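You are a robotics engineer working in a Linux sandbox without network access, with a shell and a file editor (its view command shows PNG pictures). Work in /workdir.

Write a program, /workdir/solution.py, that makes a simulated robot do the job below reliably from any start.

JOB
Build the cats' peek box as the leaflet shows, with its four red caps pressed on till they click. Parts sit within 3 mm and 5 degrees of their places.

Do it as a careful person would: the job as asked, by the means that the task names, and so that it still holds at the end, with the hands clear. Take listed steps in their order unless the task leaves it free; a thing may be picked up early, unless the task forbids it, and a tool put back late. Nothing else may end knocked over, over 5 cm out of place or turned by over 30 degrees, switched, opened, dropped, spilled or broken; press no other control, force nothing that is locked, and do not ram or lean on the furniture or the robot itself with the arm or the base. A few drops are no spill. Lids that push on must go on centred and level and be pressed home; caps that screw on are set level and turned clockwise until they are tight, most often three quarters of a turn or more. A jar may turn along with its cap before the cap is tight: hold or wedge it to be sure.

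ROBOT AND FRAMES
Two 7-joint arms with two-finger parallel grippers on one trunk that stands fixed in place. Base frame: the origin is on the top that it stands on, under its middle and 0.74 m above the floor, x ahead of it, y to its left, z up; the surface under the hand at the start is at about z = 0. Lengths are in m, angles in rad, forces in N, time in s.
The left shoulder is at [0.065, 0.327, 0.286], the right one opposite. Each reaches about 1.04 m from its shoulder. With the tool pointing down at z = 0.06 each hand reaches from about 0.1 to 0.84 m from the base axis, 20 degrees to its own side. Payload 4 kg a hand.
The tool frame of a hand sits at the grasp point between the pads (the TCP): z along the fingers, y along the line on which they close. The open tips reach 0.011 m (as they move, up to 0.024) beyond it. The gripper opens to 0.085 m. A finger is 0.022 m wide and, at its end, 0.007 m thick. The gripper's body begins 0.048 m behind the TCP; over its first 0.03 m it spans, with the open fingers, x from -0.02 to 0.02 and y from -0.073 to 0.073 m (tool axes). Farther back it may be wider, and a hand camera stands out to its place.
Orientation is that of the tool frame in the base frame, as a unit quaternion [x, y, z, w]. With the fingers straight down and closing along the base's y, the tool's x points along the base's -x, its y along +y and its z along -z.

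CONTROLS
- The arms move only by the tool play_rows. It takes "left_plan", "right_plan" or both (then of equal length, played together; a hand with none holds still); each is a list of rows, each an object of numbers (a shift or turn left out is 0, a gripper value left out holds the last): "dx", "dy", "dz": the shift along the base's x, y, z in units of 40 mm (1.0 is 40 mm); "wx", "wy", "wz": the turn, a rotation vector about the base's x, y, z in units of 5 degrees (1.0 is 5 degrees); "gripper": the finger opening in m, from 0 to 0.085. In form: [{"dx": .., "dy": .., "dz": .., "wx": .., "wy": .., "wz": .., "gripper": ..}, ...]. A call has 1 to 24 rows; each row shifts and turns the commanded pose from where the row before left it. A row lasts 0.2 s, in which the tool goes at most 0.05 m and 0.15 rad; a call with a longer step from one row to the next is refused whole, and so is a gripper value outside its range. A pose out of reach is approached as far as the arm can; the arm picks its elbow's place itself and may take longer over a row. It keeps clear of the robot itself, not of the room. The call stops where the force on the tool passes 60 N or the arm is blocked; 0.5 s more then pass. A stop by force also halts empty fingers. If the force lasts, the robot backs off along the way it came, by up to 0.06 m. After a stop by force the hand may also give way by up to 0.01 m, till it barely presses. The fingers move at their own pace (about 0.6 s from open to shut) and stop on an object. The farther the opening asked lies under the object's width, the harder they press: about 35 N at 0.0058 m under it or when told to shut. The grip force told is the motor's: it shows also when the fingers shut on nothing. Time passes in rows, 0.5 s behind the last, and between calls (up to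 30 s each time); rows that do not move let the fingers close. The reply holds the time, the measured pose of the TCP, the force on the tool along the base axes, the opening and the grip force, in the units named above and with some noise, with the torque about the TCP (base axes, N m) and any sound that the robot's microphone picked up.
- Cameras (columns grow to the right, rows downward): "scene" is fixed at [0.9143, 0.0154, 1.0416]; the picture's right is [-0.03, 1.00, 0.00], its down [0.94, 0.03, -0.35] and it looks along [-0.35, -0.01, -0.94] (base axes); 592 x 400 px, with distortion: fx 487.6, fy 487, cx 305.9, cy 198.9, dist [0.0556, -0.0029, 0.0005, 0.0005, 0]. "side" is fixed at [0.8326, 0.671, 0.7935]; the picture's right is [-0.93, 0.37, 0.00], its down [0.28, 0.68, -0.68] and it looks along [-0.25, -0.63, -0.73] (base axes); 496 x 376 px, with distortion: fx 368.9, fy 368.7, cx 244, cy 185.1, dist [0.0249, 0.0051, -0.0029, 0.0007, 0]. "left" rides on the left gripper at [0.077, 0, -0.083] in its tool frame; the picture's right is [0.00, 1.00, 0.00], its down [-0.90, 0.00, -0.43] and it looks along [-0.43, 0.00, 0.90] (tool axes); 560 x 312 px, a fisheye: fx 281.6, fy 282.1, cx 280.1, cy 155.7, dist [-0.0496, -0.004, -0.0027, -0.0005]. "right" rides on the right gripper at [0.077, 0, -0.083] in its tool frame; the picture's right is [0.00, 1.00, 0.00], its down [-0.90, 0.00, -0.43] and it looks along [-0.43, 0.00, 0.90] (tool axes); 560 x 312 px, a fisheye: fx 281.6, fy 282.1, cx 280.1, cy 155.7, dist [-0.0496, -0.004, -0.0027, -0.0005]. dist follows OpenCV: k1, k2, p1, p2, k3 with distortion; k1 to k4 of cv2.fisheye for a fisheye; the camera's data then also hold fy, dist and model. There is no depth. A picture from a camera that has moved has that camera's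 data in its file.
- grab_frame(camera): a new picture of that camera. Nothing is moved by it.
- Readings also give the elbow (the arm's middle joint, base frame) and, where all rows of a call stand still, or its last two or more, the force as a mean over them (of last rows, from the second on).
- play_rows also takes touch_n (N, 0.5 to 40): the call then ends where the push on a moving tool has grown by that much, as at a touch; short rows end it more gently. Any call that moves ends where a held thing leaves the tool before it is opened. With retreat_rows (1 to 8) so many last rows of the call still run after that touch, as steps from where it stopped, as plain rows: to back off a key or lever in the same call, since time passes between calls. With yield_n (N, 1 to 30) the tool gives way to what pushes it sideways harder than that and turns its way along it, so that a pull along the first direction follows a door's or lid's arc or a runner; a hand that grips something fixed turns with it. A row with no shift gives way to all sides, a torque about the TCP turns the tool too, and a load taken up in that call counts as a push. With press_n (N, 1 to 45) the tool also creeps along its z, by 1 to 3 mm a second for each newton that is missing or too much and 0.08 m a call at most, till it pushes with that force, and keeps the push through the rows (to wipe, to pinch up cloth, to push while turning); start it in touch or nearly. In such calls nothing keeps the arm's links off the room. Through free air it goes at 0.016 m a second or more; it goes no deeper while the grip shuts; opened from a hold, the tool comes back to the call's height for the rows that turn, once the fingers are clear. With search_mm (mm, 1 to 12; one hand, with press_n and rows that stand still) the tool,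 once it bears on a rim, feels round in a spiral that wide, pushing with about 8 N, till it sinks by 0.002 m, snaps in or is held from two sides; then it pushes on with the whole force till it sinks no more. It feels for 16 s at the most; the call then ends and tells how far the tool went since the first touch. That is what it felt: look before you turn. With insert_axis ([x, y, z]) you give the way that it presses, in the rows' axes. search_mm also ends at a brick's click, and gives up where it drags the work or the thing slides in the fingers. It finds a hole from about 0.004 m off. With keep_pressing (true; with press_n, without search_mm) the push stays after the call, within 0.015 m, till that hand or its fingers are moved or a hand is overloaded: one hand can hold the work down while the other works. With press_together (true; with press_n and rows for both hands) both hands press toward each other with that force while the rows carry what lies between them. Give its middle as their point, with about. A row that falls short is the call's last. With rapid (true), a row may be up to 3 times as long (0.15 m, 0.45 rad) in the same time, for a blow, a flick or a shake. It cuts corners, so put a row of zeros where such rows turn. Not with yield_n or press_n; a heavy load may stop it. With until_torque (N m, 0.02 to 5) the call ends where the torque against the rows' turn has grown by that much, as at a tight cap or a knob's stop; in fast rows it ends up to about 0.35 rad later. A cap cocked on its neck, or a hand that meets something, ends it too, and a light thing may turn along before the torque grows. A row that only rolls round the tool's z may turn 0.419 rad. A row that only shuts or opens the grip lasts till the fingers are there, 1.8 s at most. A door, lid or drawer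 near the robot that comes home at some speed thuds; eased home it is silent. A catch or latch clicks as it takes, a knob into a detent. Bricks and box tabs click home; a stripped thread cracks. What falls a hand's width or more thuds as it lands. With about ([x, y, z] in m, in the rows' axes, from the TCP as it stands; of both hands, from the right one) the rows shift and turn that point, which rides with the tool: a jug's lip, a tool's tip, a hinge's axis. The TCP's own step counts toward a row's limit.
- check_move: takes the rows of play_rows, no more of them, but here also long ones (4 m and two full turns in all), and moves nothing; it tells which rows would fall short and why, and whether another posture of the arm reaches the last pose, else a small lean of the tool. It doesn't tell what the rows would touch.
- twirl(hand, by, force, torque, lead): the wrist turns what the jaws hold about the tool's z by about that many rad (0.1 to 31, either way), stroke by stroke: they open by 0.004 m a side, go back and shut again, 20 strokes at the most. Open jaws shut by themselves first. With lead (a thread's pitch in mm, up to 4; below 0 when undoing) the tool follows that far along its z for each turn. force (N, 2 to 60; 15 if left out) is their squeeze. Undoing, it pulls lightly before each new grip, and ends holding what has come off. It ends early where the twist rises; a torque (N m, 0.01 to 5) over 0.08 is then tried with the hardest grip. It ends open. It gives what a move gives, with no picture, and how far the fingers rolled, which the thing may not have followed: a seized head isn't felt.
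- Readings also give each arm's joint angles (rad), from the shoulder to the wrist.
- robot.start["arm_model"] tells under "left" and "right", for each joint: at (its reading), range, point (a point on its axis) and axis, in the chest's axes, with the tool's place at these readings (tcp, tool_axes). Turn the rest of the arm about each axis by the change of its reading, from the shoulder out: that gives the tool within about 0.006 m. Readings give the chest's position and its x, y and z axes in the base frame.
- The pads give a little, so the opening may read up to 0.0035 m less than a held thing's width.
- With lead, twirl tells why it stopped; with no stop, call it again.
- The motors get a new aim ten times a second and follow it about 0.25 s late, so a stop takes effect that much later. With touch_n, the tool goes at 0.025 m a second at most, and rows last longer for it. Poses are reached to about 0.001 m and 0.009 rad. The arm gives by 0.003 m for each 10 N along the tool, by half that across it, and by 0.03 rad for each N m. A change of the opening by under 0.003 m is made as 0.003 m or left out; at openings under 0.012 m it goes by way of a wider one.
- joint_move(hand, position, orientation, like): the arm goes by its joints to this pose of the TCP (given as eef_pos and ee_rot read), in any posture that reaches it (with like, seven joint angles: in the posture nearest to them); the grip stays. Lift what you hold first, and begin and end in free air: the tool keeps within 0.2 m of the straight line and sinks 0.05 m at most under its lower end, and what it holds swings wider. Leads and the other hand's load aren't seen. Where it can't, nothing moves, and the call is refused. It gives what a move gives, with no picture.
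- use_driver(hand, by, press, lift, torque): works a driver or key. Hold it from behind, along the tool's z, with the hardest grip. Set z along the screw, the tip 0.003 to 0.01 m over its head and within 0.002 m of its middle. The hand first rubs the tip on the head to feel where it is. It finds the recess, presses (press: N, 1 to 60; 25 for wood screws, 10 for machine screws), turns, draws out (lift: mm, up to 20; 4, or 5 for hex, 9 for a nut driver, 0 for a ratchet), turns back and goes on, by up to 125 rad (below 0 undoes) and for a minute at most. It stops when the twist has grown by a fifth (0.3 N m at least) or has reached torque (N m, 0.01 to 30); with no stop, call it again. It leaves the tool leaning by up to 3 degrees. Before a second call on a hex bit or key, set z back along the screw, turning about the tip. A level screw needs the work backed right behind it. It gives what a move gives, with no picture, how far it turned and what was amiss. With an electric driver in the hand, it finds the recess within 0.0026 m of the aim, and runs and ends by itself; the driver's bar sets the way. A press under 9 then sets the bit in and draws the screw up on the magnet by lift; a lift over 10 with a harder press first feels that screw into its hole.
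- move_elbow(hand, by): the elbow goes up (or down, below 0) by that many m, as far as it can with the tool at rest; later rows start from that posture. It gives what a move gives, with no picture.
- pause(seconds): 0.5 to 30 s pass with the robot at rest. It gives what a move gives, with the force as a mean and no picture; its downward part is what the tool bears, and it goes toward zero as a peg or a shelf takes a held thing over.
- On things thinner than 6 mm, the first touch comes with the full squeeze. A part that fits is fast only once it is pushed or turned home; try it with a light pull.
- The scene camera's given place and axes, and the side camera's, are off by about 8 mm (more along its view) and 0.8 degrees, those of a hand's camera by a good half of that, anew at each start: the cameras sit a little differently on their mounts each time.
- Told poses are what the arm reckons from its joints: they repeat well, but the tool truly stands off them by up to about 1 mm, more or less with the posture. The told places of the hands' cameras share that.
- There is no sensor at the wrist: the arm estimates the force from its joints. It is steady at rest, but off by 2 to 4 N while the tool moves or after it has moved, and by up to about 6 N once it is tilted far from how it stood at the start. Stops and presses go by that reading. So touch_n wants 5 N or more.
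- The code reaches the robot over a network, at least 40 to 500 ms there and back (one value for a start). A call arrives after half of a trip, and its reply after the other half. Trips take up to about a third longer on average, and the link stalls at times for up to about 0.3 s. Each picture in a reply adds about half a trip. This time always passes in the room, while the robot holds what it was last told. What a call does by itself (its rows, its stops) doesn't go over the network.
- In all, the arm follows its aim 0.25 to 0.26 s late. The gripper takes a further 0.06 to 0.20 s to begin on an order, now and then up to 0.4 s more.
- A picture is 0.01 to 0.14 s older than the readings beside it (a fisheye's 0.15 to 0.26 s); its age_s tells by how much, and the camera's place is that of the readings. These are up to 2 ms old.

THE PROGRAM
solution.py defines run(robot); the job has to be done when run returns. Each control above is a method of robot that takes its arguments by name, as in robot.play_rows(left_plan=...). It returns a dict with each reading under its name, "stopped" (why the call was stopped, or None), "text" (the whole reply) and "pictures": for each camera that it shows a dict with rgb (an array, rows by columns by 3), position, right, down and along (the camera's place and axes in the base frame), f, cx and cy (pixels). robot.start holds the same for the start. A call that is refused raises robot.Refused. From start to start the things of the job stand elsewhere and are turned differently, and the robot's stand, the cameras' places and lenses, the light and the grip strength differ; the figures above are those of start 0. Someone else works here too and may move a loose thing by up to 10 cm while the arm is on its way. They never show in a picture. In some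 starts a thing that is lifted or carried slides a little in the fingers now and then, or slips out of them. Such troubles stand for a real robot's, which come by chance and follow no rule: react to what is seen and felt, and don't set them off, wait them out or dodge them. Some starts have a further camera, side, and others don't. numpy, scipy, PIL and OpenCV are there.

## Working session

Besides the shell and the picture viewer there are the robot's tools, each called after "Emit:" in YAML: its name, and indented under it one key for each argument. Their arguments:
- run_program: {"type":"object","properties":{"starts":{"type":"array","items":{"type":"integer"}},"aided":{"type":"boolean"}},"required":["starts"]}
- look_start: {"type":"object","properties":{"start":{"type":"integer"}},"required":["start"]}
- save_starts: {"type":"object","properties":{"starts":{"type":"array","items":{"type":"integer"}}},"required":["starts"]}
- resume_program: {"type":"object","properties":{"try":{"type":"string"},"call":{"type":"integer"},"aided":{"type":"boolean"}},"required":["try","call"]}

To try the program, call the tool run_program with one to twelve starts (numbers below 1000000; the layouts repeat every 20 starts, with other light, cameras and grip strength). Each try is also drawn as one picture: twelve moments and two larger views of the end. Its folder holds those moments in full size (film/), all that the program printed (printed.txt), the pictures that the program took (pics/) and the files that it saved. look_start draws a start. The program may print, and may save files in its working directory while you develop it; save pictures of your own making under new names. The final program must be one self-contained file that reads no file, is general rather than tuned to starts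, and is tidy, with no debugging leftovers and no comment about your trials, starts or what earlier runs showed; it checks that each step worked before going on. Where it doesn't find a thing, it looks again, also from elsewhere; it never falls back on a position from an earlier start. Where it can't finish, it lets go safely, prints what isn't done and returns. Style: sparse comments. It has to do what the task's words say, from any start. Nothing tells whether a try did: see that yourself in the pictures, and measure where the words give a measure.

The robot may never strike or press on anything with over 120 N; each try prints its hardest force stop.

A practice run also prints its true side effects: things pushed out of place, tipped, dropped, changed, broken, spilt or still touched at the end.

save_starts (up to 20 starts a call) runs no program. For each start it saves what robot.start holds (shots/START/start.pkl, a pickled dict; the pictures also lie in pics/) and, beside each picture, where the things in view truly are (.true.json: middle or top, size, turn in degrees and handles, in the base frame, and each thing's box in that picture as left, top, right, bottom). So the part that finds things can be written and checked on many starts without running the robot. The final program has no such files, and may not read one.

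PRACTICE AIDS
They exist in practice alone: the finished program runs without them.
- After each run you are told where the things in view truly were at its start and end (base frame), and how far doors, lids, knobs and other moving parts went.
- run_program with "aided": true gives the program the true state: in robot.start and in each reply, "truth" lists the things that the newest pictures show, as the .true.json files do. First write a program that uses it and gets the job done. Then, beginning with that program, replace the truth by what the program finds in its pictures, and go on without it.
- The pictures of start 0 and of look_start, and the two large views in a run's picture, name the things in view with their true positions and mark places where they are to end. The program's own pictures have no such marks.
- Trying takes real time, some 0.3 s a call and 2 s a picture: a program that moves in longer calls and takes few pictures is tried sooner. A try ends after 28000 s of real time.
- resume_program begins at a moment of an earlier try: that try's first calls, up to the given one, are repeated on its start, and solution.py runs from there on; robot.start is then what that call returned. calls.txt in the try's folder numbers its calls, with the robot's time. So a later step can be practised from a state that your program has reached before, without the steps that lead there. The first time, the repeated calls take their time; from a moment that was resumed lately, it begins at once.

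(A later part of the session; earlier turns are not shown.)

```bash
cd /workdir && cat src/f_room.py src/h_plan.py
```

```text
# ---------------------------------------------------------------- moving about and looking

CLEARANCE = 0.015
OVER_ALL_PARTS = 0.105
LOOKS = np.array([turn(EZ, yaw) @ DOWN @ turn(EY, lean)
                  for yaw in range(0, 360, 20) for lean in (70, 55, 15, 0, -15, -30, -45)])
AIMS = unit([(0, 0, 1), (-0.3, 0, 1), (0.3, 0, 1)])
DETOURS = np.array(list(itertools.product(np.arange(0.36, 0.7, 0.055), np.arange(-0.42, 0.5, 0.07))))


def surroundings(mat, foot=None):
    """The table, the leaflet that leans behind the mat (wherever it may, until its foot is seen), and the far side."""
    half, foot = (330, flat(mat[0, 3] - 0.19, 0, 0)) if foot is None else (250, foot)
    leaflet = Boxes.spans((-200, 0, -half, half, -20, 340)).at(foot @ pose(0.01 * EX, turn(EY, -35)))
    beyond = Boxes.spans((-100, 1100, -1200, -625, 0, 180)).at(pose((0, mat[1, 3], 0)))
    return Boxes.join([Boxes.spans((-200, 1100, -1200, 1200, -50, 0)), leaflet, beyond])


class Room:
    """The robot, with what it knows of the things around it."""

    def __init__(self, robot):
        self.robot, self.readings = robot, robot.start
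        self.arms = [Arm(self, 'left'), Arm(self, 'right')]
        self.things, self.floor, self.clicks, self.clicked = [], None, 0, set()
        self.limits = surroundings(flat(0.55, 0, 0))

    def call(self, name, **arguments):
        try:
            self.readings = getattr(self.robot, name)(**arguments)
        except self.robot.Refused as refusal:
            raise Setback(f'a move was refused: {refusal}') from None
        self.clicks += bool(re.search(r'heard:.*(snap|click)', self.readings['text']))
        return self.readings

    def other(self, arm):
        return self.arms[arm is self.arms[0]]

    def tools(self):
        return {arm.side: arm.at() for arm in self.arms}

    def standing(self, *without):
        return [t for t in self.things if t not in without and not isinstance(t.parent, str)]

    def loose(self, shape):
        return [t for t in self.things if t.shape is shape and t.parent is not self.floor]

    def built(self):
        return [t for t in self.things if self.floor in t.chain()]

    def open_seats(self, shape):
        taken = [middle(shape, t.local) for t in self.built() if t.shape is shape]
        return [s for s in SEATS[shape] if all(np.linalg.norm(middle(shape, s) - spot) > 0.02 for spot in taken)]

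    def over_box(self, points, margin=0.0):
        return (abs(apply(inv(self.floor.at()), points)[:, :2]) < FLOOR.hi[:2] + margin).all(1)

    def astray(self, points):
        """How far points lie off the mat toward the table's edges."""
        x, y, _ = np.moveaxis(apply(inv(self.board.local), points), -1, 0)
        return np.maximum(x - 0.15, 0) + np.maximum(abs(y) - 0.42, 0)

    def obstacles(self, *without):
        return Boxes.join([self.limits] + [t.shape.hull.at(t.at()) for t in self.standing(*without)])

    def bulk(self, arm, width=None):
        """A hand and what it holds, in the tool frame."""
        hand = gripper(arm.width() if width is None else width)
        return Boxes.join([hand, arm.held.shape.hull.at(arm.held.local)]) if arm.held else hand

    def leeway(self, arm, poses, sinking=0.0):
        """The gap from an arm at each pose to the other arm, whose hand may yet sink by so much."""
        other = self.other(arm)
        there = [shifted(other.at(), -by * EZ) for by in {0, sinking / 2, sinking}]
        hands = self.bulk(arm).at(poses).gap(Boxes.join(self.bulk(other).at(T) for T in there), 0.05)
        between = arm.bones(poses)[:, :, None] - other.bones(np.array(there)).reshape(-1, 3)
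        return np.minimum(hands, np.linalg.norm(between, axis=-1).min((1, 2)) - 0.13)

    def crowded(self, arm, poses, sinking=0.0):
        """Whether the other arm is too near to each pose."""
        other = self.other(arm)
        uncrossed = (arm.joints(poses)[0] - other.joints(other.at())[0])[:, 1] * arm.outward
        return (uncrossed < 0.08) | (self.leeway(arm, poses, sinking) < 0.035)

    def route(self, arm, goal, opening):
        """A way to a pose over all that stands between; a load is kept low, and off the box and the table's edge."""
        start, load = arm.aim, arm.held
        relief = Relief(self.obstacles(), CLEARANCE)
        dots = Boxes.join([self.bulk(arm), self.bulk(arm, opening).pick(slice(8))]).dotted(0.025)
        long_way = arm.long_way(goal)
        spin = apart(glide(start, goal, 8, long_way)[0], start)[1] * 8
        direct = np.linalg.norm(goal[:2, 3] - start[:2, 3])
        extra = np.linalg.norm(DETOURS - start[:2, 3], axis=1) + np.linalg.norm(DETOURS - goal[:2, 3], axis=1) - direct
        found = []
        for via in [(start[:2, 3] + goal[:2, 3]) / 2, *DETOURS[extra < (0.25 if load else -1)]]:
            corners = np.array([start[:2, 3], via, goal[:2, 3]])
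            marks = np.r_[0, np.cumsum(np.linalg.norm(np.diff(corners, axis=0), axis=1) + 1e-9)]
            count = math.ceil(max(marks[-1] / 0.024, spin / 7.5, 1))
            poses = np.array([start, *glide(start, goal, count, long_way)])
            for axis in (0, 1):
                poses[:, axis, 3] = np.interp(np.linspace(0, marks[-1], count + 1), marks, corners[:, axis])
            points = apply(poses, dots)
            ground = np.maximum(relief.at(points), 0 if load else OVER_ALL_PARTS)
            needed = poses[:, 2, 3] + (ground + CLEARANCE - points[..., 2]).max(1)
            needed = ndimage.maximum_filter1d(needed, 3, mode='nearest')
            if not load:
                needed = np.maximum(needed, poses[:, 2, 3])
            steps = abs(np.arange(count + 1) - np.arange(count + 1)[:, None])
            needed[[0, -1]] = np.maximum(needed[[0, -1]], poses[[0, -1], 2, 3])
            poses[:, 2, 3] = (needed - 0.02 * steps).max(1)
            cost = 100 * (arm.posture(poses)[0] > 0.722).mean() + marks[-1]
            if load:
                centres = apply(poses, apply(load.local, load.shape.middle[None]))[:, 0]
                risk = 12 * centres[:, 2] + 4 * self.over_box(centres, 0.01) + 30 * np.maximum(centres[:, 0] - 0.66, 0)
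                cost += risk.mean() * max(marks[-1], spin / 400)
            found.append((cost, [poses[0], *poses, poses[-1], goal]))
        return np.array(min(found, key=lambda way: way[0])[1])

    def travel(self, arm, goal, opening=None, make_way=True):
        """Takes a hand to a pose in free air; the other one makes way if it is empty."""
        other = self.other(arm)
        path = self.route(arm, goal, opening)
        if make_way and not other.held and self.crowded(arm, path).any():
            self.park(other)
        shortfall = arm.shortfall(path)
        if 'other arm' in shortfall and make_way and not other.held:
            self.park(other)
            shortfall = arm.shortfall(path)
        if other.held and ('other arm' in shortfall or self.leeway(arm, path[2:]).min() < 0.015):
            raise Setback(f'the {other.side} hand is in the way')
        if shortfall:
            high = shifted(goal, max(0, 0.25 - goal[2, 3]) * EZ)
            self.check(arm, arm.slide(shifted(arm.aim, max(0, 0.25 - arm.aim[2, 3]) * EZ)))
            arm.repose(high if np.isfinite(arm.strain(high)) else path[-2])
            path = self.route(arm, goal, opening)
        self.check(arm, arm.play(paced(arm.aim, path), opening, rest=2))
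        shift, angle = apart(arm.at(), goal)
        if shift > 0.008 or angle > 3:
            raise Setback(f'the {arm.side} hand fell short of its goal')

    def travel_to_any(self, options, purpose):
        """Goes to the cheapest of some (cost, arm, pose) options that can be reached, and gives its arm."""
        costs = np.array([cost for cost, _, _ in options])
        wrists = np.array([arm.joints(tool)[0] for _, arm, tool in options])
        for _ in options[:16]:
            best = costs.argmin()
            try:
                self.travel(*options[best][1:])
                return options[best][1]
            except Lost:
                raise
            except Setback:
                costs += 2 * np.exp(-(np.linalg.norm(wrists - wrists[best], axis=1) / 0.07) ** 2)
        raise Setback(f'there is no way to {purpose}')

    def check(self, arm, stopped=None):
        """Raises a setback where the hand has lost its load or was stopped."""
        if arm.held and not arm.holds(arm.grip, WIDE_OPEN):
            part, arm.held = arm.held, None
            self.things.remove(part)
            raise Lost(part.shape, part.centre(self.tools()))
        if arm.held and not arm.holds(arm.grip):
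            arm.grip = arm.width()
            raise BadHold(f'the {arm.held.shape.name} has shifted in the hand')
        if stopped:
            raise Setback(stopped)

    def park(self, arm):
        rest = tool_pose((0.42, arm.outward * 0.52, 0.28), arm.outward * 60)
        if apart(arm.aim, rest)[0] > 0.01:
            self.travel(arm, rest, make_way=False)

    def snap(self, arm):
        view = View(self.robot.grab_frame(camera=arm.side)['pictures'][arm.side], arm.side, arm.mount)
        view.tools = {**self.tools(), arm.side: view.told @ inv(arm.camera)}
        view.robot_boxes = Boxes.join(gripper(a.width()).pick(slice(11 if a is arm else None)).at(view.tools[a.side])
                                      for a in self.arms).grown(MM)
        return view

    def viewpoints(self, arm, thing, distance, taken, sinking):
        """Poses for a hand's camera to look at a thing from, and how poor each one is."""
        other, sunk = self.other(arm), -sinking / 2 * EZ
        T = shifted(thing.at(self.tools()), sunk * (thing is other.held))
        target = middle(thing.shape, T)
        look, aim, far = np.array(list(itertools.product(range(len(LOOKS)), range(len(AIMS)), range(6)))).T
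        R, far = LOOKS[look], 1.17 ** far
        rays = np.einsum('nij,nj->ni', R @ arm.camera[:3, :3], AIMS[aim])
        eyes = target - rays * distance * far[:, None]
        tools = pose(eyes - R @ arm.camera[:3, 3], R)
        roll = arm.posture(tools)[2] - arm.posture(arm.aim)[2]
        faces = 1 / (thing.shape.hi - thing.shape.lo)
        face_on = abs(rays @ T[:3, :3]) @ faces / np.linalg.norm(faces)
        cost = (arm.strain(tools) + 2.5 * far / (0.3 + 0.7 * face_on) + 0.7 * leaning(tools) + 0.15 * abs(roll)
                + 8 * (1 - AIMS[aim, 2]) + 5 * np.maximum(rays[:, 2] + 0.5, 0)
                + np.linalg.norm(tools[:, :3, 3] - arm.aim[:3, 3], axis=1))
        for view in taken:
            cost += 3 * np.exp((rays @ unit(target - view.eye()[:3, 3]) - 1) * 5)
        cost[apply(tools, gripper(arm.width()).corners().reshape(-1, 3))[..., 2].min(1) < OVER_ALL_PARTS] = np.inf
        best = np.argsort(cost)[:np.isfinite(cost).sum()][:None if other.held else 250]
        if not len(best):
            return []
        cost, tools, eyes = cost[best], tools[best], eyes[best]
        blockers = [self.limits] + [t.shape.core.at(t.at()) for t in self.standing(thing)]
        if other.held:
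            bulk = gripper(other.width()) if thing is other.held else self.bulk(other)
            blockers.append(bulk.at(shifted(other.at(), sunk)))
        blockers = Boxes.join(blockers)
        cost += 4 * np.mean([blockers.hides(spot, eyes, 0) for spot in apply(T, thing.shape.filling[:12])], 0)
        crowded = self.crowded(arm, tools, sinking)
        unfit = (gripper(arm.width()).at(tools).gap(self.obstacles()) < 0.025) | crowded & bool(other.held)
        return [(c, arm, tool) for c, tool in zip((cost + 0.4 * crowded)[~unfit], tools[~unfit])]

    def look_at(self, things, distance, taken=(), arms=None, sinking=0.0):
        """A new picture of any of some things, from a side that the views taken so far lack."""
        options = [option for arm in arms or self.arms if not arm.held for thing in things
                   for option in self.viewpoints(arm, thing, distance, taken, sinking)]
        return self.snap(self.travel_to_any(options, f'see the {things[0].shape.name}'))

    def look_round(self, thing, distance, count, arms=None):
        """So many pictures of a thing from different sides, or at least two."""
        views = []
        try:
            while len(views) < count:
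                views.append(self.look_at([thing], distance, views, arms))
        except Setback:
            if len(views) < 2:
                raise
        return views


# ---------------------------------------------------------------- choosing grasps

HAND_OVER_COST = 3.0
STAND_OFF = 0.05
# The stages of a hand-over: how much wider giver and taker open, how far off the taker is, and the least gap (mm).
PASSING = ((0, 0, 0, 0.5), (0.016, 0, 0, 0.5), (0, 0.016, 0, 3), (0, 0.016, 0.02, 3))


def pinches(shape):
    """Ways to pinch a part: spot, closing axis, way in, width, the tips' depth past the spot (mm), and drawback."""
    if shape is POST:
        for across, z, depth, pitch in itertools.product((EX, EY), (28, 42, 56), (4, 14), range(0, 360, 15)):
            yield (0, 0, z), across, turn(across, pitch) @ -EZ, 25.8, depth, (14 - depth) / 25 + (56 - z) / 200
        for across, z, pitch in itertools.product((EX, EY), (20, 30, 42, 52, 62), (90, 270)):
            yield (0, 0, z), across, turn(across, pitch) @ -EZ, 25.8, -5, 2 + abs(z - 36) / 50
        for (z, width, step), depth in itertools.product(((81.5, 9.4, 15), (-0.5, 11.6, 90)), (1, 4)):
            for R in [turn(EZ, yaw) for yaw in range(0, 360, step)]:
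                yield (0, 0, z), R @ EY, R @ EX, width, depth, 2.8 - depth / 10
    elif shape is CAP:
        holds = (10, 7, 0), (10, 3, 0.5), (13, 4, 0.75), (4, 3, 2)
        for yaw, (z, depth, cost), pitch in itertools.product(range(0, 180, 15), holds, range(0, 360, 15)):
            across = turn(EZ, yaw) @ EX
            if z > 4 or abs(pitch - 180) in range(60, 121):
                yield (0, 0, z), across, turn(across, pitch) @ -EZ, 23.8, depth, cost
        for yaw, depth in itertools.product(range(0, 360, 15), (3, 7)):
            yield (0, 0, 10), EZ, turn(EZ, yaw) @ EX, 20, depth, 2.5 - depth / 10
    elif shape is LID:
        for yaw, pitch in itertools.product(range(0, 180, 30), range(-45, 46, 15)):
            across = turn(EZ, yaw) @ EX
            yield (0, 0, 20), across, turn(across, pitch) @ -EZ, 21.6, 10 - abs(pitch) / 15, 0
    else:
        end, _, height = shape.hi / MM
        for x in np.arange(-8, 9) * 10:
            for (z, way), pitch in itertools.product(((height - 9, -EZ), (9, EZ)), range(-45, 46, 15)):
                if abs(x) < end - 9:
                    yield (x, 0, z), EY, turn(EY, pitch) @ way, 5, 9, abs(pitch) / 100
            for way, depth in itertools.product((EY, -EY), (1.8, 7)):
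                if abs(x) < end - 9:
                    yield (x, 0, height / 2), EZ, way, height, depth, 0.5 - depth / 20
            for way, roll, depth in itertools.product((EY, -EY), (-28, -20, -10, 10, 20, 28), (0, 1.8)):
                if abs(x) < end - 20 and x % 20 == 0:
                    R, (sine, cosine) = turn(EX, roll), turn(EZ, abs(roll))[1, :2]
                    yield ((x, 0, height / 2), R @ EZ, R @ way, height * cosine + 5 * sine, depth + height / 2 * sine,
                           1 + abs(roll) / 20 - depth / 10)
        for side, z, pitch in itertools.product((-1, 1), (10, height / 2, height - 10), range(-45, 46, 15)):
            yield (side * (end - 9), 0, z), EY, turn(EY, pitch) @ EX * -side, 5, 9, 0.3
        # A panel that is hemmed in all round can still be taken with a finger in each peek hole.
        (x, _, z), _, r = shape.holes[0]
        for way, roll in itertools.product((EY, -EY), (-20, -10, 0, 10, 20)):
            sine, cosine = turn(EZ, abs(roll))[1, :2]
            width = 2 * (x - math.sqrt(r ** 2 - (11 / cosine) ** 2))
            yield (0, 0, z), EX, turn(EX, roll) @ way, width, 1.8 + 10 * sine, 1.2 + abs(roll) / 25


@functools.cache
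def grasps(shape):
    """Tool poses in a part's frame, the part's width between the pads, and each one's drawback."""
    rows = []
    for (spot, across, way, width, depth, cost), flip in itertools.product(pinches(shape), (1, -1)):
        G = pose(np.array(spot) * MM + way * (depth * MM - tip_reach(width * MM)),
                 np.column_stack([np.cross(flip * across, way), flip * across, way]))
        if gripper(width * MM).pick(slice(4, None)).at(G).gap(shape.core) > 2 * MM:
            off_centre = apply(inv(G), shape.middle[None])[0, 0]
            rows.append((G, width * MM, cost + 5 * abs(off_centre + 0.02) * (shape in PANELS)))
    return [np.array(column) for column in zip(*rows)]


def tightness(gaps, least=0.4 * MM):
    return np.where(gaps > least, 0.5 * (1 - gaps / 0.012) ** 2, np.inf)


def hardship(arm, tools, widths, obstacles):
    """How awkward it is to bring the fingers to each of these poses; infinite where it can't be done."""
    _, first, back = np.unique(np.c_[tools.reshape(-1, 16), widths].round(4) + 0, True, True, axis=0)
    tools, widths = tools[first], widths[first]
    cost = sum(arm.strain(T) for T in (tools, backed(tools, STAND_OFF), shifted(tools, 0.09 * EZ))) / 3
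    cost = np.where(leaning(tools) < 1.7, cost + 0.8 * leaning(tools) ** 2, np.inf)
    for failed in arm.failures:
        cost += 1.5 * np.exp(-(np.linalg.norm(tools[:, :3, 3] - failed[:3, 3], axis=1) / 0.02) ** 2
                             - (np.linalg.norm(tools[:, :3, :3] - failed[:3, :3], axis=(1, 2)) / 0.6) ** 2)
    obstacles = obstacles.pick(np.linalg.norm(obstacles.poses[:, :3, 3] - tools[0, :3, 3], axis=1)
                               < 0.45 + np.linalg.norm(obstacles.half, axis=1))
    for width in np.unique(widths):
        for slack, by in ((0, 0), (0.012, 0), (0.012, 0.015), (0.012, 0.033), (0.012, STAND_OFF)):
            which = np.flatnonzero(np.isfinite(cost) & (widths == width))
            if len(which):
                hand = gripper(width + slack)
                hand = hand.grown(0.003 * (np.arange(len(hand.half))[:, None] > 3))
                cost[which] += tightness(hand.at(backed(tools[which], by)).gap(obstacles, 0.012))
    return cost[back.ravel()]


class Plan:
    """Which hand takes a part and how; with a hand-over, which takes it from there and where."""

    def __init__(self, cost, part, seat, holds, meeting=None):
        self.cost, self.part, self.seat, self.holds, self.meeting = cost, part, seat, holds, meeting


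class Planner(Lookout):
    def pick_costs(self, part, T):
        poses, widths, costs = grasps(part.shape)
        return {arm: costs + hardship(arm, T @ poses, widths, self.obstacles(part)) for arm in self.arms}

    def seat_costs(self, shape, seat, obstacles):
        """For each hand and grasp, the cost of filling a seat, and the best way round for the part to sit."""
        poses, widths, _ = grasps(shape)
        seats, result = seat @ np.array(shape.alike), {}
        tools = (self.floor.at() @ seats)[:, None] @ poses
        for arm in self.arms:
            cost = hardship(arm, tools.reshape(-1, 4, 4), np.tile(widths, len(seats)), obstacles)
            cost = cost.reshape(len(seats), -1)
            result[arm] = cost.min(0), seats[cost.argmin(0)]
        return result

    def plan(self, parts, seats):
        """The next move of the best pairing of parts and seats; failing that, just a hold on a part, or none."""
        picks = [self.pick_costs(part, part.local) for part in parts]
        fills = [self.seat_costs(parts[0].shape, seat, self.obstacles(*parts)) for seat in seats]
        table = np.array([[min(min((pick[arm] + fill[arm][0]).min(),
                                   pick[arm].min() + fill[self.other(arm)][0].min() + HAND_OVER_COST + 1, 50)
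                               for arm in self.arms) for fill in fills] for pick in picks])
        pairs = sorted(zip(*optimize.linear_sum_assignment(table)), key=lambda pair: table[pair])
        for i, j in pairs + sorted(np.ndindex(table.shape), key=lambda pair: table[pair]):
            best = None
            for arm in self.arms:
                cost = picks[i][arm] + fills[j][arm][0]
                g = cost.argmin()
                if cost[g] < (best.cost if best else np.inf):
                    best = Plan(cost[g], parts[i], fills[j][arm][1][g], [(arm, g)])
            for arm in self.arms:
                best = self.plan_hand_over(parts[i], arm, picks[i][arm], *fills[j][self.other(arm)], best)
            if best:
                return best
        cost, part, arm = min(((pick[arm], part, arm) for part, pick in zip(parts, picks) for arm in self.arms),
                              key=lambda option: option[0].min())
        return Plan(cost.min(), part, None, [(arm, cost.argmin())] if cost.min() < np.inf else [])

    def plan_hand_over(self, part, giver, pick, fill, seats, best):
        """A plan with a hand-over, if that beats the best one so far."""
        poses, widths, costs = grasps(part.shape)
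        taker, fill, tried = self.other(giver), fill + costs, 0
        for g in np.argsort(pick):
            bound = (best.cost if best else 50) - HAND_OVER_COST - pick[g]
            takes = np.flatnonzero(fill < bound)
            if not len(takes) or tried > 8:
                break
            cost = fill[takes]
            for width in np.unique(widths[takes]):
                which = widths[takes] == width
                for mine, theirs, by, least in PASSING:
                    hands = gripper(width + theirs).at(backed(poses[takes[which]], by))
                    cost[which] += tightness(hands.gap(gripper(widths[g] + mine).at(poses[g]), 0.012), least * MM) / 2
            for k in np.argsort(cost)[:3]:
                if cost[k] < bound:
                    tried += 1
                    strain, meeting = self.meeting(part, giver, g, takes[k])
                    total = pick[g] + cost[k] + strain + HAND_OVER_COST
                    if total < (best.cost if best else np.inf):
                        best = Plan(total, part, seats[takes[k]], [(giver, g), (taker, takes[k])], meeting)
        return best

    def meeting(self, part, giver, first, second):
        """The cost of the best pose in the air for a part held by both hands, and that pose."""
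        shape, (poses, widths, _) = part.shape, grasps(part.shape)
        wrists = backed(poses[[first, second]], WRIST_TO_TCP)[:, :3, 3]
        across = swing(unit(wrists[0] - wrists[1]), giver.outward * EY)
        turns = [turn(EZ, yaw) @ turn(EY, spin) @ across for yaw in (-25, 0, 25) for spin in range(0, 360, 20)]
        spots = [(x, y, 0) for x in (0.44, 0.51, 0.58) for y in np.arange(-0.24, 0.35, 0.08)]
        T = placed(shape, np.repeat(spots, len(turns), 0), np.tile(turns, (len(spots), 1, 1)))
        T = T[np.maximum(leaning(T @ poses[first]), leaning(T @ poses[second])) < 1.75]
        if not len(T):
            return np.inf, None
        hands = [gripper(widths[g] + 0.02).at(poses[g]) for g in (first, second)]
        points = apply(T, Boxes.join([shape.hull, *hands]).dotted(0.04))
        T[:, 2, 3] += (Relief(self.obstacles(part), 0.03).at(points) + 0.03 - points[..., 2]).max(1)
        centres = middle(shape, T)
        cost = (4 * centres[:, 2] + 0.4 * self.over_box(centres, 0.02)
                + 0.5 * np.linalg.norm(centres - part.centre(), axis=1) - 0.6)
        for arm, g in ((giver, first), (self.other(giver), second)):
            for by in (0, 0.09):
                cost += arm.strain(backed(T @ poses[g], by)) / 2 + 0.05 * leaning(T @ poses[g]) ** 2
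        return max(cost.min(), 0), T[cost.argmin()]

    def shoves(self, part):
        """Ways to push a part along, those first that leave it easiest to take."""
        others, shape = self.obstacles(part), part.shape
        ways = rot(np.radians(np.arange(0, 360, 10))[:, None] * EZ) @ EX
        pushes = ways[:, None] * np.arange(0.02, 0.085, 0.01)[:, None]
        ends = shifted(np.tile(part.local, (*pushes.shape[:2], 1, 1)), pushes + MM * EZ)
        blocked = np.minimum.accumulate(shape.hull.at(ends).gap(others), axis=1) < -2 * MM
        points = apply(ends, shape.hull.dotted(0.01))
        hemmed = (Relief(others, 0.024).at(points) > points[..., 2].min() + 2 * MM).mean(-1)
        cost = hemmed + blocked + 20 * self.astray(middle(shape, ends)) + RANDOM.uniform(0, 0.15, blocked.shape)
        best = list(enumerate(cost.argmin(1)))
        for k in best:
            picks = self.pick_costs(part, shifted(part.local, pushes[k]))
            cost[k] += 0.2 * min(5, *(pick.min() for pick in picks.values()))
        return [pushes[k] for k in sorted(best, key=lambda k: cost[k])]

    def plan_shove(self, part):
        """A hand, the pose for its shut fingers just behind a part, and the push from there; or None."""
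        ground, body = Relief(self.obstacles(part)), part.shape.hull.at(part.local)
        fingers, rest = gripper(0).pick(slice(4)).grown(MM).dotted(0.003), gripper(0).pick(slice(4, None)).grown(4 * MM)
        dots = np.r_[fingers[fingers[:, 2] > tip_reach(0) - 0.01], rest.dotted(0.015)]
        outline = body.dotted(0.005)
        for push in self.shoves(part):
            way, side = unit([push, np.cross(EZ, push)])
            spots = RANDOM.choice(outline, 6000) + RANDOM.uniform((-22, -6), (-9, 6), (6000, 2)) @ [way, side] * MM
            spots = spots[np.argsort(body.distance(spots) < 0.008, kind='stable')[:500]]
            yaws = math.degrees(math.atan2(way[1], way[0])) + 90 * RANDOM.integers(4, size=500)
            leans = RANDOM.uniform(-0.7, 0.7, (500, 3)) * RANDOM.choice([0 * EZ, EX + EY], 500)
            tools = backed(np.array([tool_pose(*row) for row in zip(spots, yaws, leans)]), tip_reach(0))
            points = apply(tools, dots)
            tools[:, 2, 3] += np.max([(ground.at(points + (push + 0.005 * way) * f) - points[..., 2]).max(1)
                                      for f in np.linspace(0, 1, 9)], 0) + 0.5 * MM
            gaps = [gripper(0).at(shifted(tools, by)).gap(body) for by in (0 * way, 0.02 * EZ, 0.015 * way)]
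            fits = (np.minimum(gaps[0], gaps[1]) > 2 * MM) & (gaps[2] < -2.5 * MM)
            cost = np.where(fits, 30 * (abs((spots - part.centre()) @ side) + tools[:, 2, 3]) + leaning(tools), np.inf)
            options = [(cost + arm.strain(tools) + arm.strain(shifted(tools, push + STAND_OFF * EZ)), arm)
                       for arm in self.arms]
            cost, arm = min(options, key=lambda option: option[0].min())
            if cost.min() < np.inf:
                return arm, tools[cost.argmin()], push + 0.005 * way
        return None
```

```bash
cd /workdir && grep -E "stopped in|SHOVE|PLAN|PRINT" runs/038_start353/log.txt | cut -c1-230 | head -90
```

```text
[85 194] PLAN long divider 0.0 [655 354  10] z[-0. -0.  1.] yaw-90 seat [ 0.  0. 12.] left [-20   0  67] z[ 0.  0. -1.] yaw180 lean 0 0 cpu 0.7 #14
[120 253] PLAN short divider 0.05 [605 354  11] z[-0. -0.  1.] yaw90 seat [ 0.  0. 12.] left [-30   0  67] z[ 0.  0. -1.] yaw180 lean 0 0 cpu 0.5 #21
[133 274] PRINT Setback: a part of the box looks out of place
[153 296] PRINT Setback: the box has come apart
[160 318]     play_rows stopped in row 8 (left hand): touch
[188 369] PLAN long divider 0.05 [500  79  23] z[-0.25 -0.    0.97] yaw-90 seat [ 0.  0. 12.] right [-20   0  67] z[ 0.  0. -1.] yaw180 lean 15 0 cpu 0.6 #30
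[232 456] PLAN short divider NO SEAT inf [ 223 -239    2] z[ 0.01  1.   -0.  ] yaw179 true[ 0.  -0.7  0.8] yaw179.0 tilt90 #38
[232 456] SHOVE ('right', '[ 301 -219   28] z[-0.24  0.45 -0.86] yaw-60', array([-47.63, -27.5 ,   0.  ])) cpu 5.8
[239 479] PRINT Setback: lost a short divider
[280 555] PLAN short divider NO SEAT inf [ 185 -255    1] z[ 0.06  1.   -0.  ] yaw177 true[-0.6 -0.1  1.6] yaw177.0 tilt90 #46
[280 555] SHOVE None cpu 18.6
[280 555] PRINT Setback: there is no way to get at the short divider
[300 607] PLAN short divider NO SEAT inf [ 185 -255    2] z[0.06 1.   0.  ] yaw177 true[-0.7 -0.1  1.1] yaw177.0 tilt90 #51
[300 607] SHOVE ('left', '[ 266 -239   25] z[ 0.  0. -1.] yaw-140', array([-42.13, -35.35,   0.  ])) cpu 3.6
[311 638] PRINT Setback: lost a short divider
[359 717] PLAN short divider NO SEAT inf [ 157 -253    2] z[0.3  0.96 0.  ] yaw163 true[-0.8 -0.8  0.9] yaw163.0 tilt90 #59
[359 717] SHOVE ('left', '[ 239 -254   25] z[ 0.  0. -1.] yaw40', array([-65.11, -54.64,   0.  ])) cpu 2.8
[369 746] PRINT Setback: lost a short divider
[412 830] PLAN short divider NO SEAT inf [ 145 -250    2] z[0.4  0.92 0.  ] yaw-23 true[ 0.1 -0.6  1.3] yaw157.0 tilt90 #67
[412 830] SHOVE ('left', '[ 239 -234   25] z[ 0.  0. -1.] yaw-160', array([-61.08, -22.23,   0.  ])) cpu 5.0
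[422 860] PRINT Setback: lost a short divider
[470 961] PLAN short divider NO SEAT inf [ 109 -241    2] z[0.52 0.86 0.  ] yaw149 true[ 0.4 -0.8  1.4] yaw149.0 tilt90 #75
[470 961] SHOVE ('left', '[ 198 -246   25] z[ 0.  0. -1.] yaw30', array([-73.61, -42.5 ,   0.  ])) cpu 3.7
[480 986] PRINT Setback: lost a short divider
[529 1086] PLAN short divider NO SEAT inf [  92 -232    2] z[ 0.64  0.77 -0.  ] yaw141 true[ 0.3 -0.9  1.4] yaw141.0 tilt90 #83
[529 1086] SHOVE ('left', '[ 175 -256   25] z[ 0.  0. -1.] yaw-160', array([-61.08, -22.23,   0.  ])) cpu 7.0
[536 1105] PRINT Setback: a move was refused: it found no way there; nothing moved
[557 1142] PLAN short divider NO SEAT inf [  92 -232    2] z[ 0.63  0.77 -0.  ] yaw141 true[ 0.3 -0.7  1.4] yaw141.0 tilt90 #88
[557 1142] SHOVE ('left', '[ 185 -243   25] z[ 0.  0. -1.] yaw-160', array([-79.87, -29.07,   0.  ])) cpu 7.2
[566 1172] PRINT Setback: the left hand fell short of its goal
[586 1210] PLAN short divider NO SEAT inf [  92 -232    2] z[0.63 0.77 0.  ] yaw141 true[ 0.3 -0.8  1.4] yaw141.0 tilt90 #93
[586 1210] SHOVE ('left', '[ 190 -240   25] z[ 0.  0. -1.] yaw-170', array([-64.01, -11.29,   0.  ])) cpu 7.3
[598 1243] PRINT Setback: lost a short divider
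[641 1333] PLAN short divider NO SEAT inf [  84 -227    2] z[ 0.66  0.75 -0.  ] yaw139 true[-0.7 -0.9  1.4] yaw139.0 tilt90 #101
[641 1333] SHOVE ('left', '[ 178 -238   25] z[ 0.  0. -1.] yaw-160', array([-70.48, -25.65,   0.  ])) cpu 7.4
[650 1356] PRINT Setback: the left hand fell short of its goal
[673 1396] PLAN short divider NO SEAT inf [  83 -227    2] z[0.66 0.75 0.  ] yaw139 true[-0.6 -0.7  1.4] yaw139.0 tilt90 #106
[673 1396] SHOVE ('left', '[ 167 -254   25] z[ 0.  0. -1.] yaw-170', array([-83.71, -14.76,   0.  ])) cpu 7.4
[682 1418] PRINT Setback: the left hand fell short of its goal
[711 1464] PLAN short divider NO SEAT inf [  83 -227    2] z[ 0.66  0.75 -0.  ] yaw139 true[-0.6 -0.8  1.2] yaw139.0 tilt90 #111
[711 1464] SHOVE ('left', '[ 184 -233   25] z[ 0.  0. -1.] yaw10', array([-44.32,  -7.81,   0.  ])) cpu 7.6
[719 1489] PRINT Setback: lost a short divider
[770 1604] PLAN short divider NO SEAT inf [  60 -215    2] z[0.73 0.69 0.  ] yaw-47 true[ 0.3 -0.6  1.2] yaw133.0 tilt90 #119
[770 1604] SHOVE ('left', '[ 154 -235   25] z[ 0.  0. -1.] yaw10', array([-83.71, -14.76,   0.  ])) cpu 7.8
[780 1638] PRINT Setback: lost a short divider
[823 1720] PLAN short divider NO SEAT inf [  43 -203    2] z[0.8 0.6 0. ] yaw-53 true[ 0.1 -0.7  1.5] yaw127.0 tilt90 #127
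[823 1720] SHOVE ('left', '[ 124 -241   25] z[ 0.  0. -1.] yaw-0', array([-75.,   0.,   0.])) cpu 8.7
[828 1737] PRINT Setback: a move was refused: it found no way there; nothing moved
[852 1781] PLAN short divider NO SEAT inf [  42 -203    2] z[0.8 0.6 0. ] yaw-53 true[ 0.3 -0.7  1.3] yaw127.0 tilt90 #132
[852 1781] SHOVE ('left', '[ 127 -237   25] z[ 0.  0. -1.] yaw180', array([-85.,   0.,   0.])) cpu 8.9
[857 1798] PRINT Setback: a move was refused: it found no way there; nothing moved
[881 1842] PLAN short divider NO SEAT inf [  42 -203    2] z[0.8 0.6 0. ] yaw-53 true[ 0.2 -0.7  1.4] yaw127.0 tilt90 #137
[881 1842] SHOVE ('left', '[ 128 -237   25] z[ 0.  0. -1.] yaw-0', array([-85.,   0.,   0.])) cpu 8.5
[888 1866] PRINT Setback: the left hand fell short of its goal
[913 1914] PLAN short divider NO SEAT inf [  43 -203    2] z[0.8 0.6 0. ] yaw-53 true[ 0.2 -0.7  1.3] yaw127.0 tilt90 #142
[913 1914] SHOVE ('left', '[ 126 -238   25] z[ 0.  0. -1.] yaw10', array([-83.71, -14.76,   0.  ])) cpu 7.3
[925 1944] PRINT Setback: lost a short divider
[973 2045] PLAN short divider NO SEAT inf [  43 -205    2] z[ 0.8   0.59 -0.  ] yaw-54 true[ 0.2 -0.3  1.4] yaw126.0 tilt90 #151
[973 2045] SHOVE ('left', '[ 103 -261   25] z[ 0.  0. -1.] yaw-0', array([-75.,   0.,   0.])) cpu 8.3
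[978 2061] PRINT Setback: a move was refused: it found no way there; nothing moved
[1001 2104]     play_rows stops so far: 1, the hardest at 91 N stopped in row 6 (right hand): the force on the tool passed its limit at 91 N (the readings are from after the stop)
[1005 2110]     play_rows stops so far: 2, the hardest at 91 N stopped in row 7 (right hand): the force on the tool passed its limit at 80 N (the readings are from after the stop)
[1009 2116]     play_rows stops so far: 3, the hardest at 91 N stopped in row 4 (right hand): the force on the tool passed its limit at 69 N (the readings are from after the stop)
[1013 2121]     play_rows stops so far: 4, the hardest at 91 N stopped in row 9 (right hand): the force on the tool passed its limit at 64 N (the readings are from after the stop)
[1024 2144] PLAN short divider NO SEAT inf [  34 -221    3] z[0.6 0.8 0. ] yaw143 true[ 0.2 -0.5 -0. ] yaw142.0 tilt90 #157
[1024 2144] SHOVE ('left', '[ 127 -234   25] z[ 0.  0. -1.] yaw180', array([-85.,   0.,   0.])) cpu 9.2
[1029 2166] PRINT Setback: the left hand fell short of its goal
[1032 2176] PRINT Not done: 1 x short divider to fit, 4 x post to fit, 2 x long wall to fit, 2 x short wall to fit, 1 x lid to fit, 4 x cap to fit
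```

```bash
cd /workdir && awk -F'[][ ]' '$2>=100 && $2<=190' runs/038_start353/log.txt | cut -c1-220 | head -130; ls runs/038_start353 | head -30
```

```text
[100 221]       lower 13.0 [0. 0.] [-0.1  0.2 12.8  0.2 -0.2  0. ] [-0.5, -0.5, -0.4]
[102 221] gauge [0.72 0.7  0.91] inhand [-0.3  0.1  0.2 -0.1  0.  -0.1] floor [ 0.   0.   0.1 -0. ] obs [-0.6 -0.4 -2.1] err [-0.   0.1 12.6  0.2 -0.2  0.1] #16
[103 224]       lower 10.0 [0. 0.] [-0.4 -0.2 10.4 -0.2  0.4  0.1] [-0.5, 0.3, -0.5]
[104 225]       lower 6.5 [0. 0.] [ 0.6  0.1  6.5  0.3 -0.1  0.1] [0.1, 1.2, -0.1]
[105 227]       lower -1.0 [0. 0.] [-0.1 -0.1 -0.1 -0.2 -0.1 -0.4] [-1.4, -0.6, 3.1]
[107 227] gauge [0.69 0.71 0.88] inhand [-0.5  0.2  0.3 -0.1  0.1 -0.1] floor [ 0.  -0.  -0.2  0. ] obs [-0.7 -0.3 -2. ] err [-0.1 -0.3  0.  -0.1 -0.1 -0.4] #17
[107 227] THREAD long divider 4 tries 1
[113 241] register 0.89 [ 0.4  0.9  0.  -0. ]
[113 241] sits long divider True [ 0.3 -0.1 -0.2  0.  -0.1 -0.2] misfit 0.7 [  0.76 333.86] lead 5 true[-0.1  0.1 -0.5] yaw90.0 tilt0 #18
[113 241] == add short divider #19
[120 253] inspect short divider True +2 0.83 20 [605 354  11] z[-0. -0.  1.] yaw90 true[-0.3  1.1 -0.1] yaw90.0 tilt0 #20
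[120 253] PLAN short divider 0.05 [605 354  11] z[-0. -0.  1.] yaw90 seat [ 0.  0. 12.] left [-30   0  67] z[ 0.  0. -1.] yaw180 lean 0 0 cpu 0.5 #21
[125 262] take left err [-0.31  0.05  0.48 -0.18 -0.01 -0.18] true[-0.2  0.7 -0.1] yaw90.0 tilt0
[126 263]    width 0.0048 26.5 [-1.7, -2.1, 0.0]
[133 274] register 0.56 [-0.2 -0.7  0.1 -0.1]
[133 274] gauge [0.78 0.71 0.56] inhand [ 0.4 -0.1  0.2  0.2 -0.1 -0. ] floor [-0.2 -0.8  0.2 -0. ] obs [-0.4 -0.7 -1.2] err [ 1.4  0.8 79.1  0.2 -0.1  0.2] #22
[133 274] PRINT Setback: a part of the box looks out of place
[133 274]       lift [79.16 79.04]
[134 277] == review  #23
[153 296] register 0.62 [0.2 1.3 0.1 0.1]
[153 296] sits long divider False [-2.8  1.4 -0.7 -1.1  2.2  0.1] misfit 4.2 [  0.25 526.73] lead 3 true[-7.  -0.4 -0.8] yaw90.0 tilt15 #24
[153 296] PRINT Setback: the box has come apart
[153 296] == set_down  #25
[160 318]     play_rows stopped in row 8 (left hand): touch
[162 321] == review  #26
[177 346] register 0.84 [ 0.2 -1.2 -0.2 -0.1]
[188 369] cand long divider [((0.71), [493, 79, 52]), ((0.71), [493, 79, 52])] #27
[188 369] inspect long divider True +3 0.71 19 [500  79  23] z[-0.25 -0.    0.97] yaw-90 true[ 0.2  1.3 -0.3] yaw90.0 tilt15 #28
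[188 369] == add long divider #29
[188 369] PLAN long divider 0.05 [500  79  23] z[-0.25 -0.    0.97] yaw-90 seat [ 0.  0. 12.] right [-20   0  67] z[ 0.  0. -1.] yaw180 lean 15 0 cpu 0.6 #30
calls.txt
dump.pkl
film
film.png
log.txt
pics
printed.txt
rec.pkl
solution.py
```

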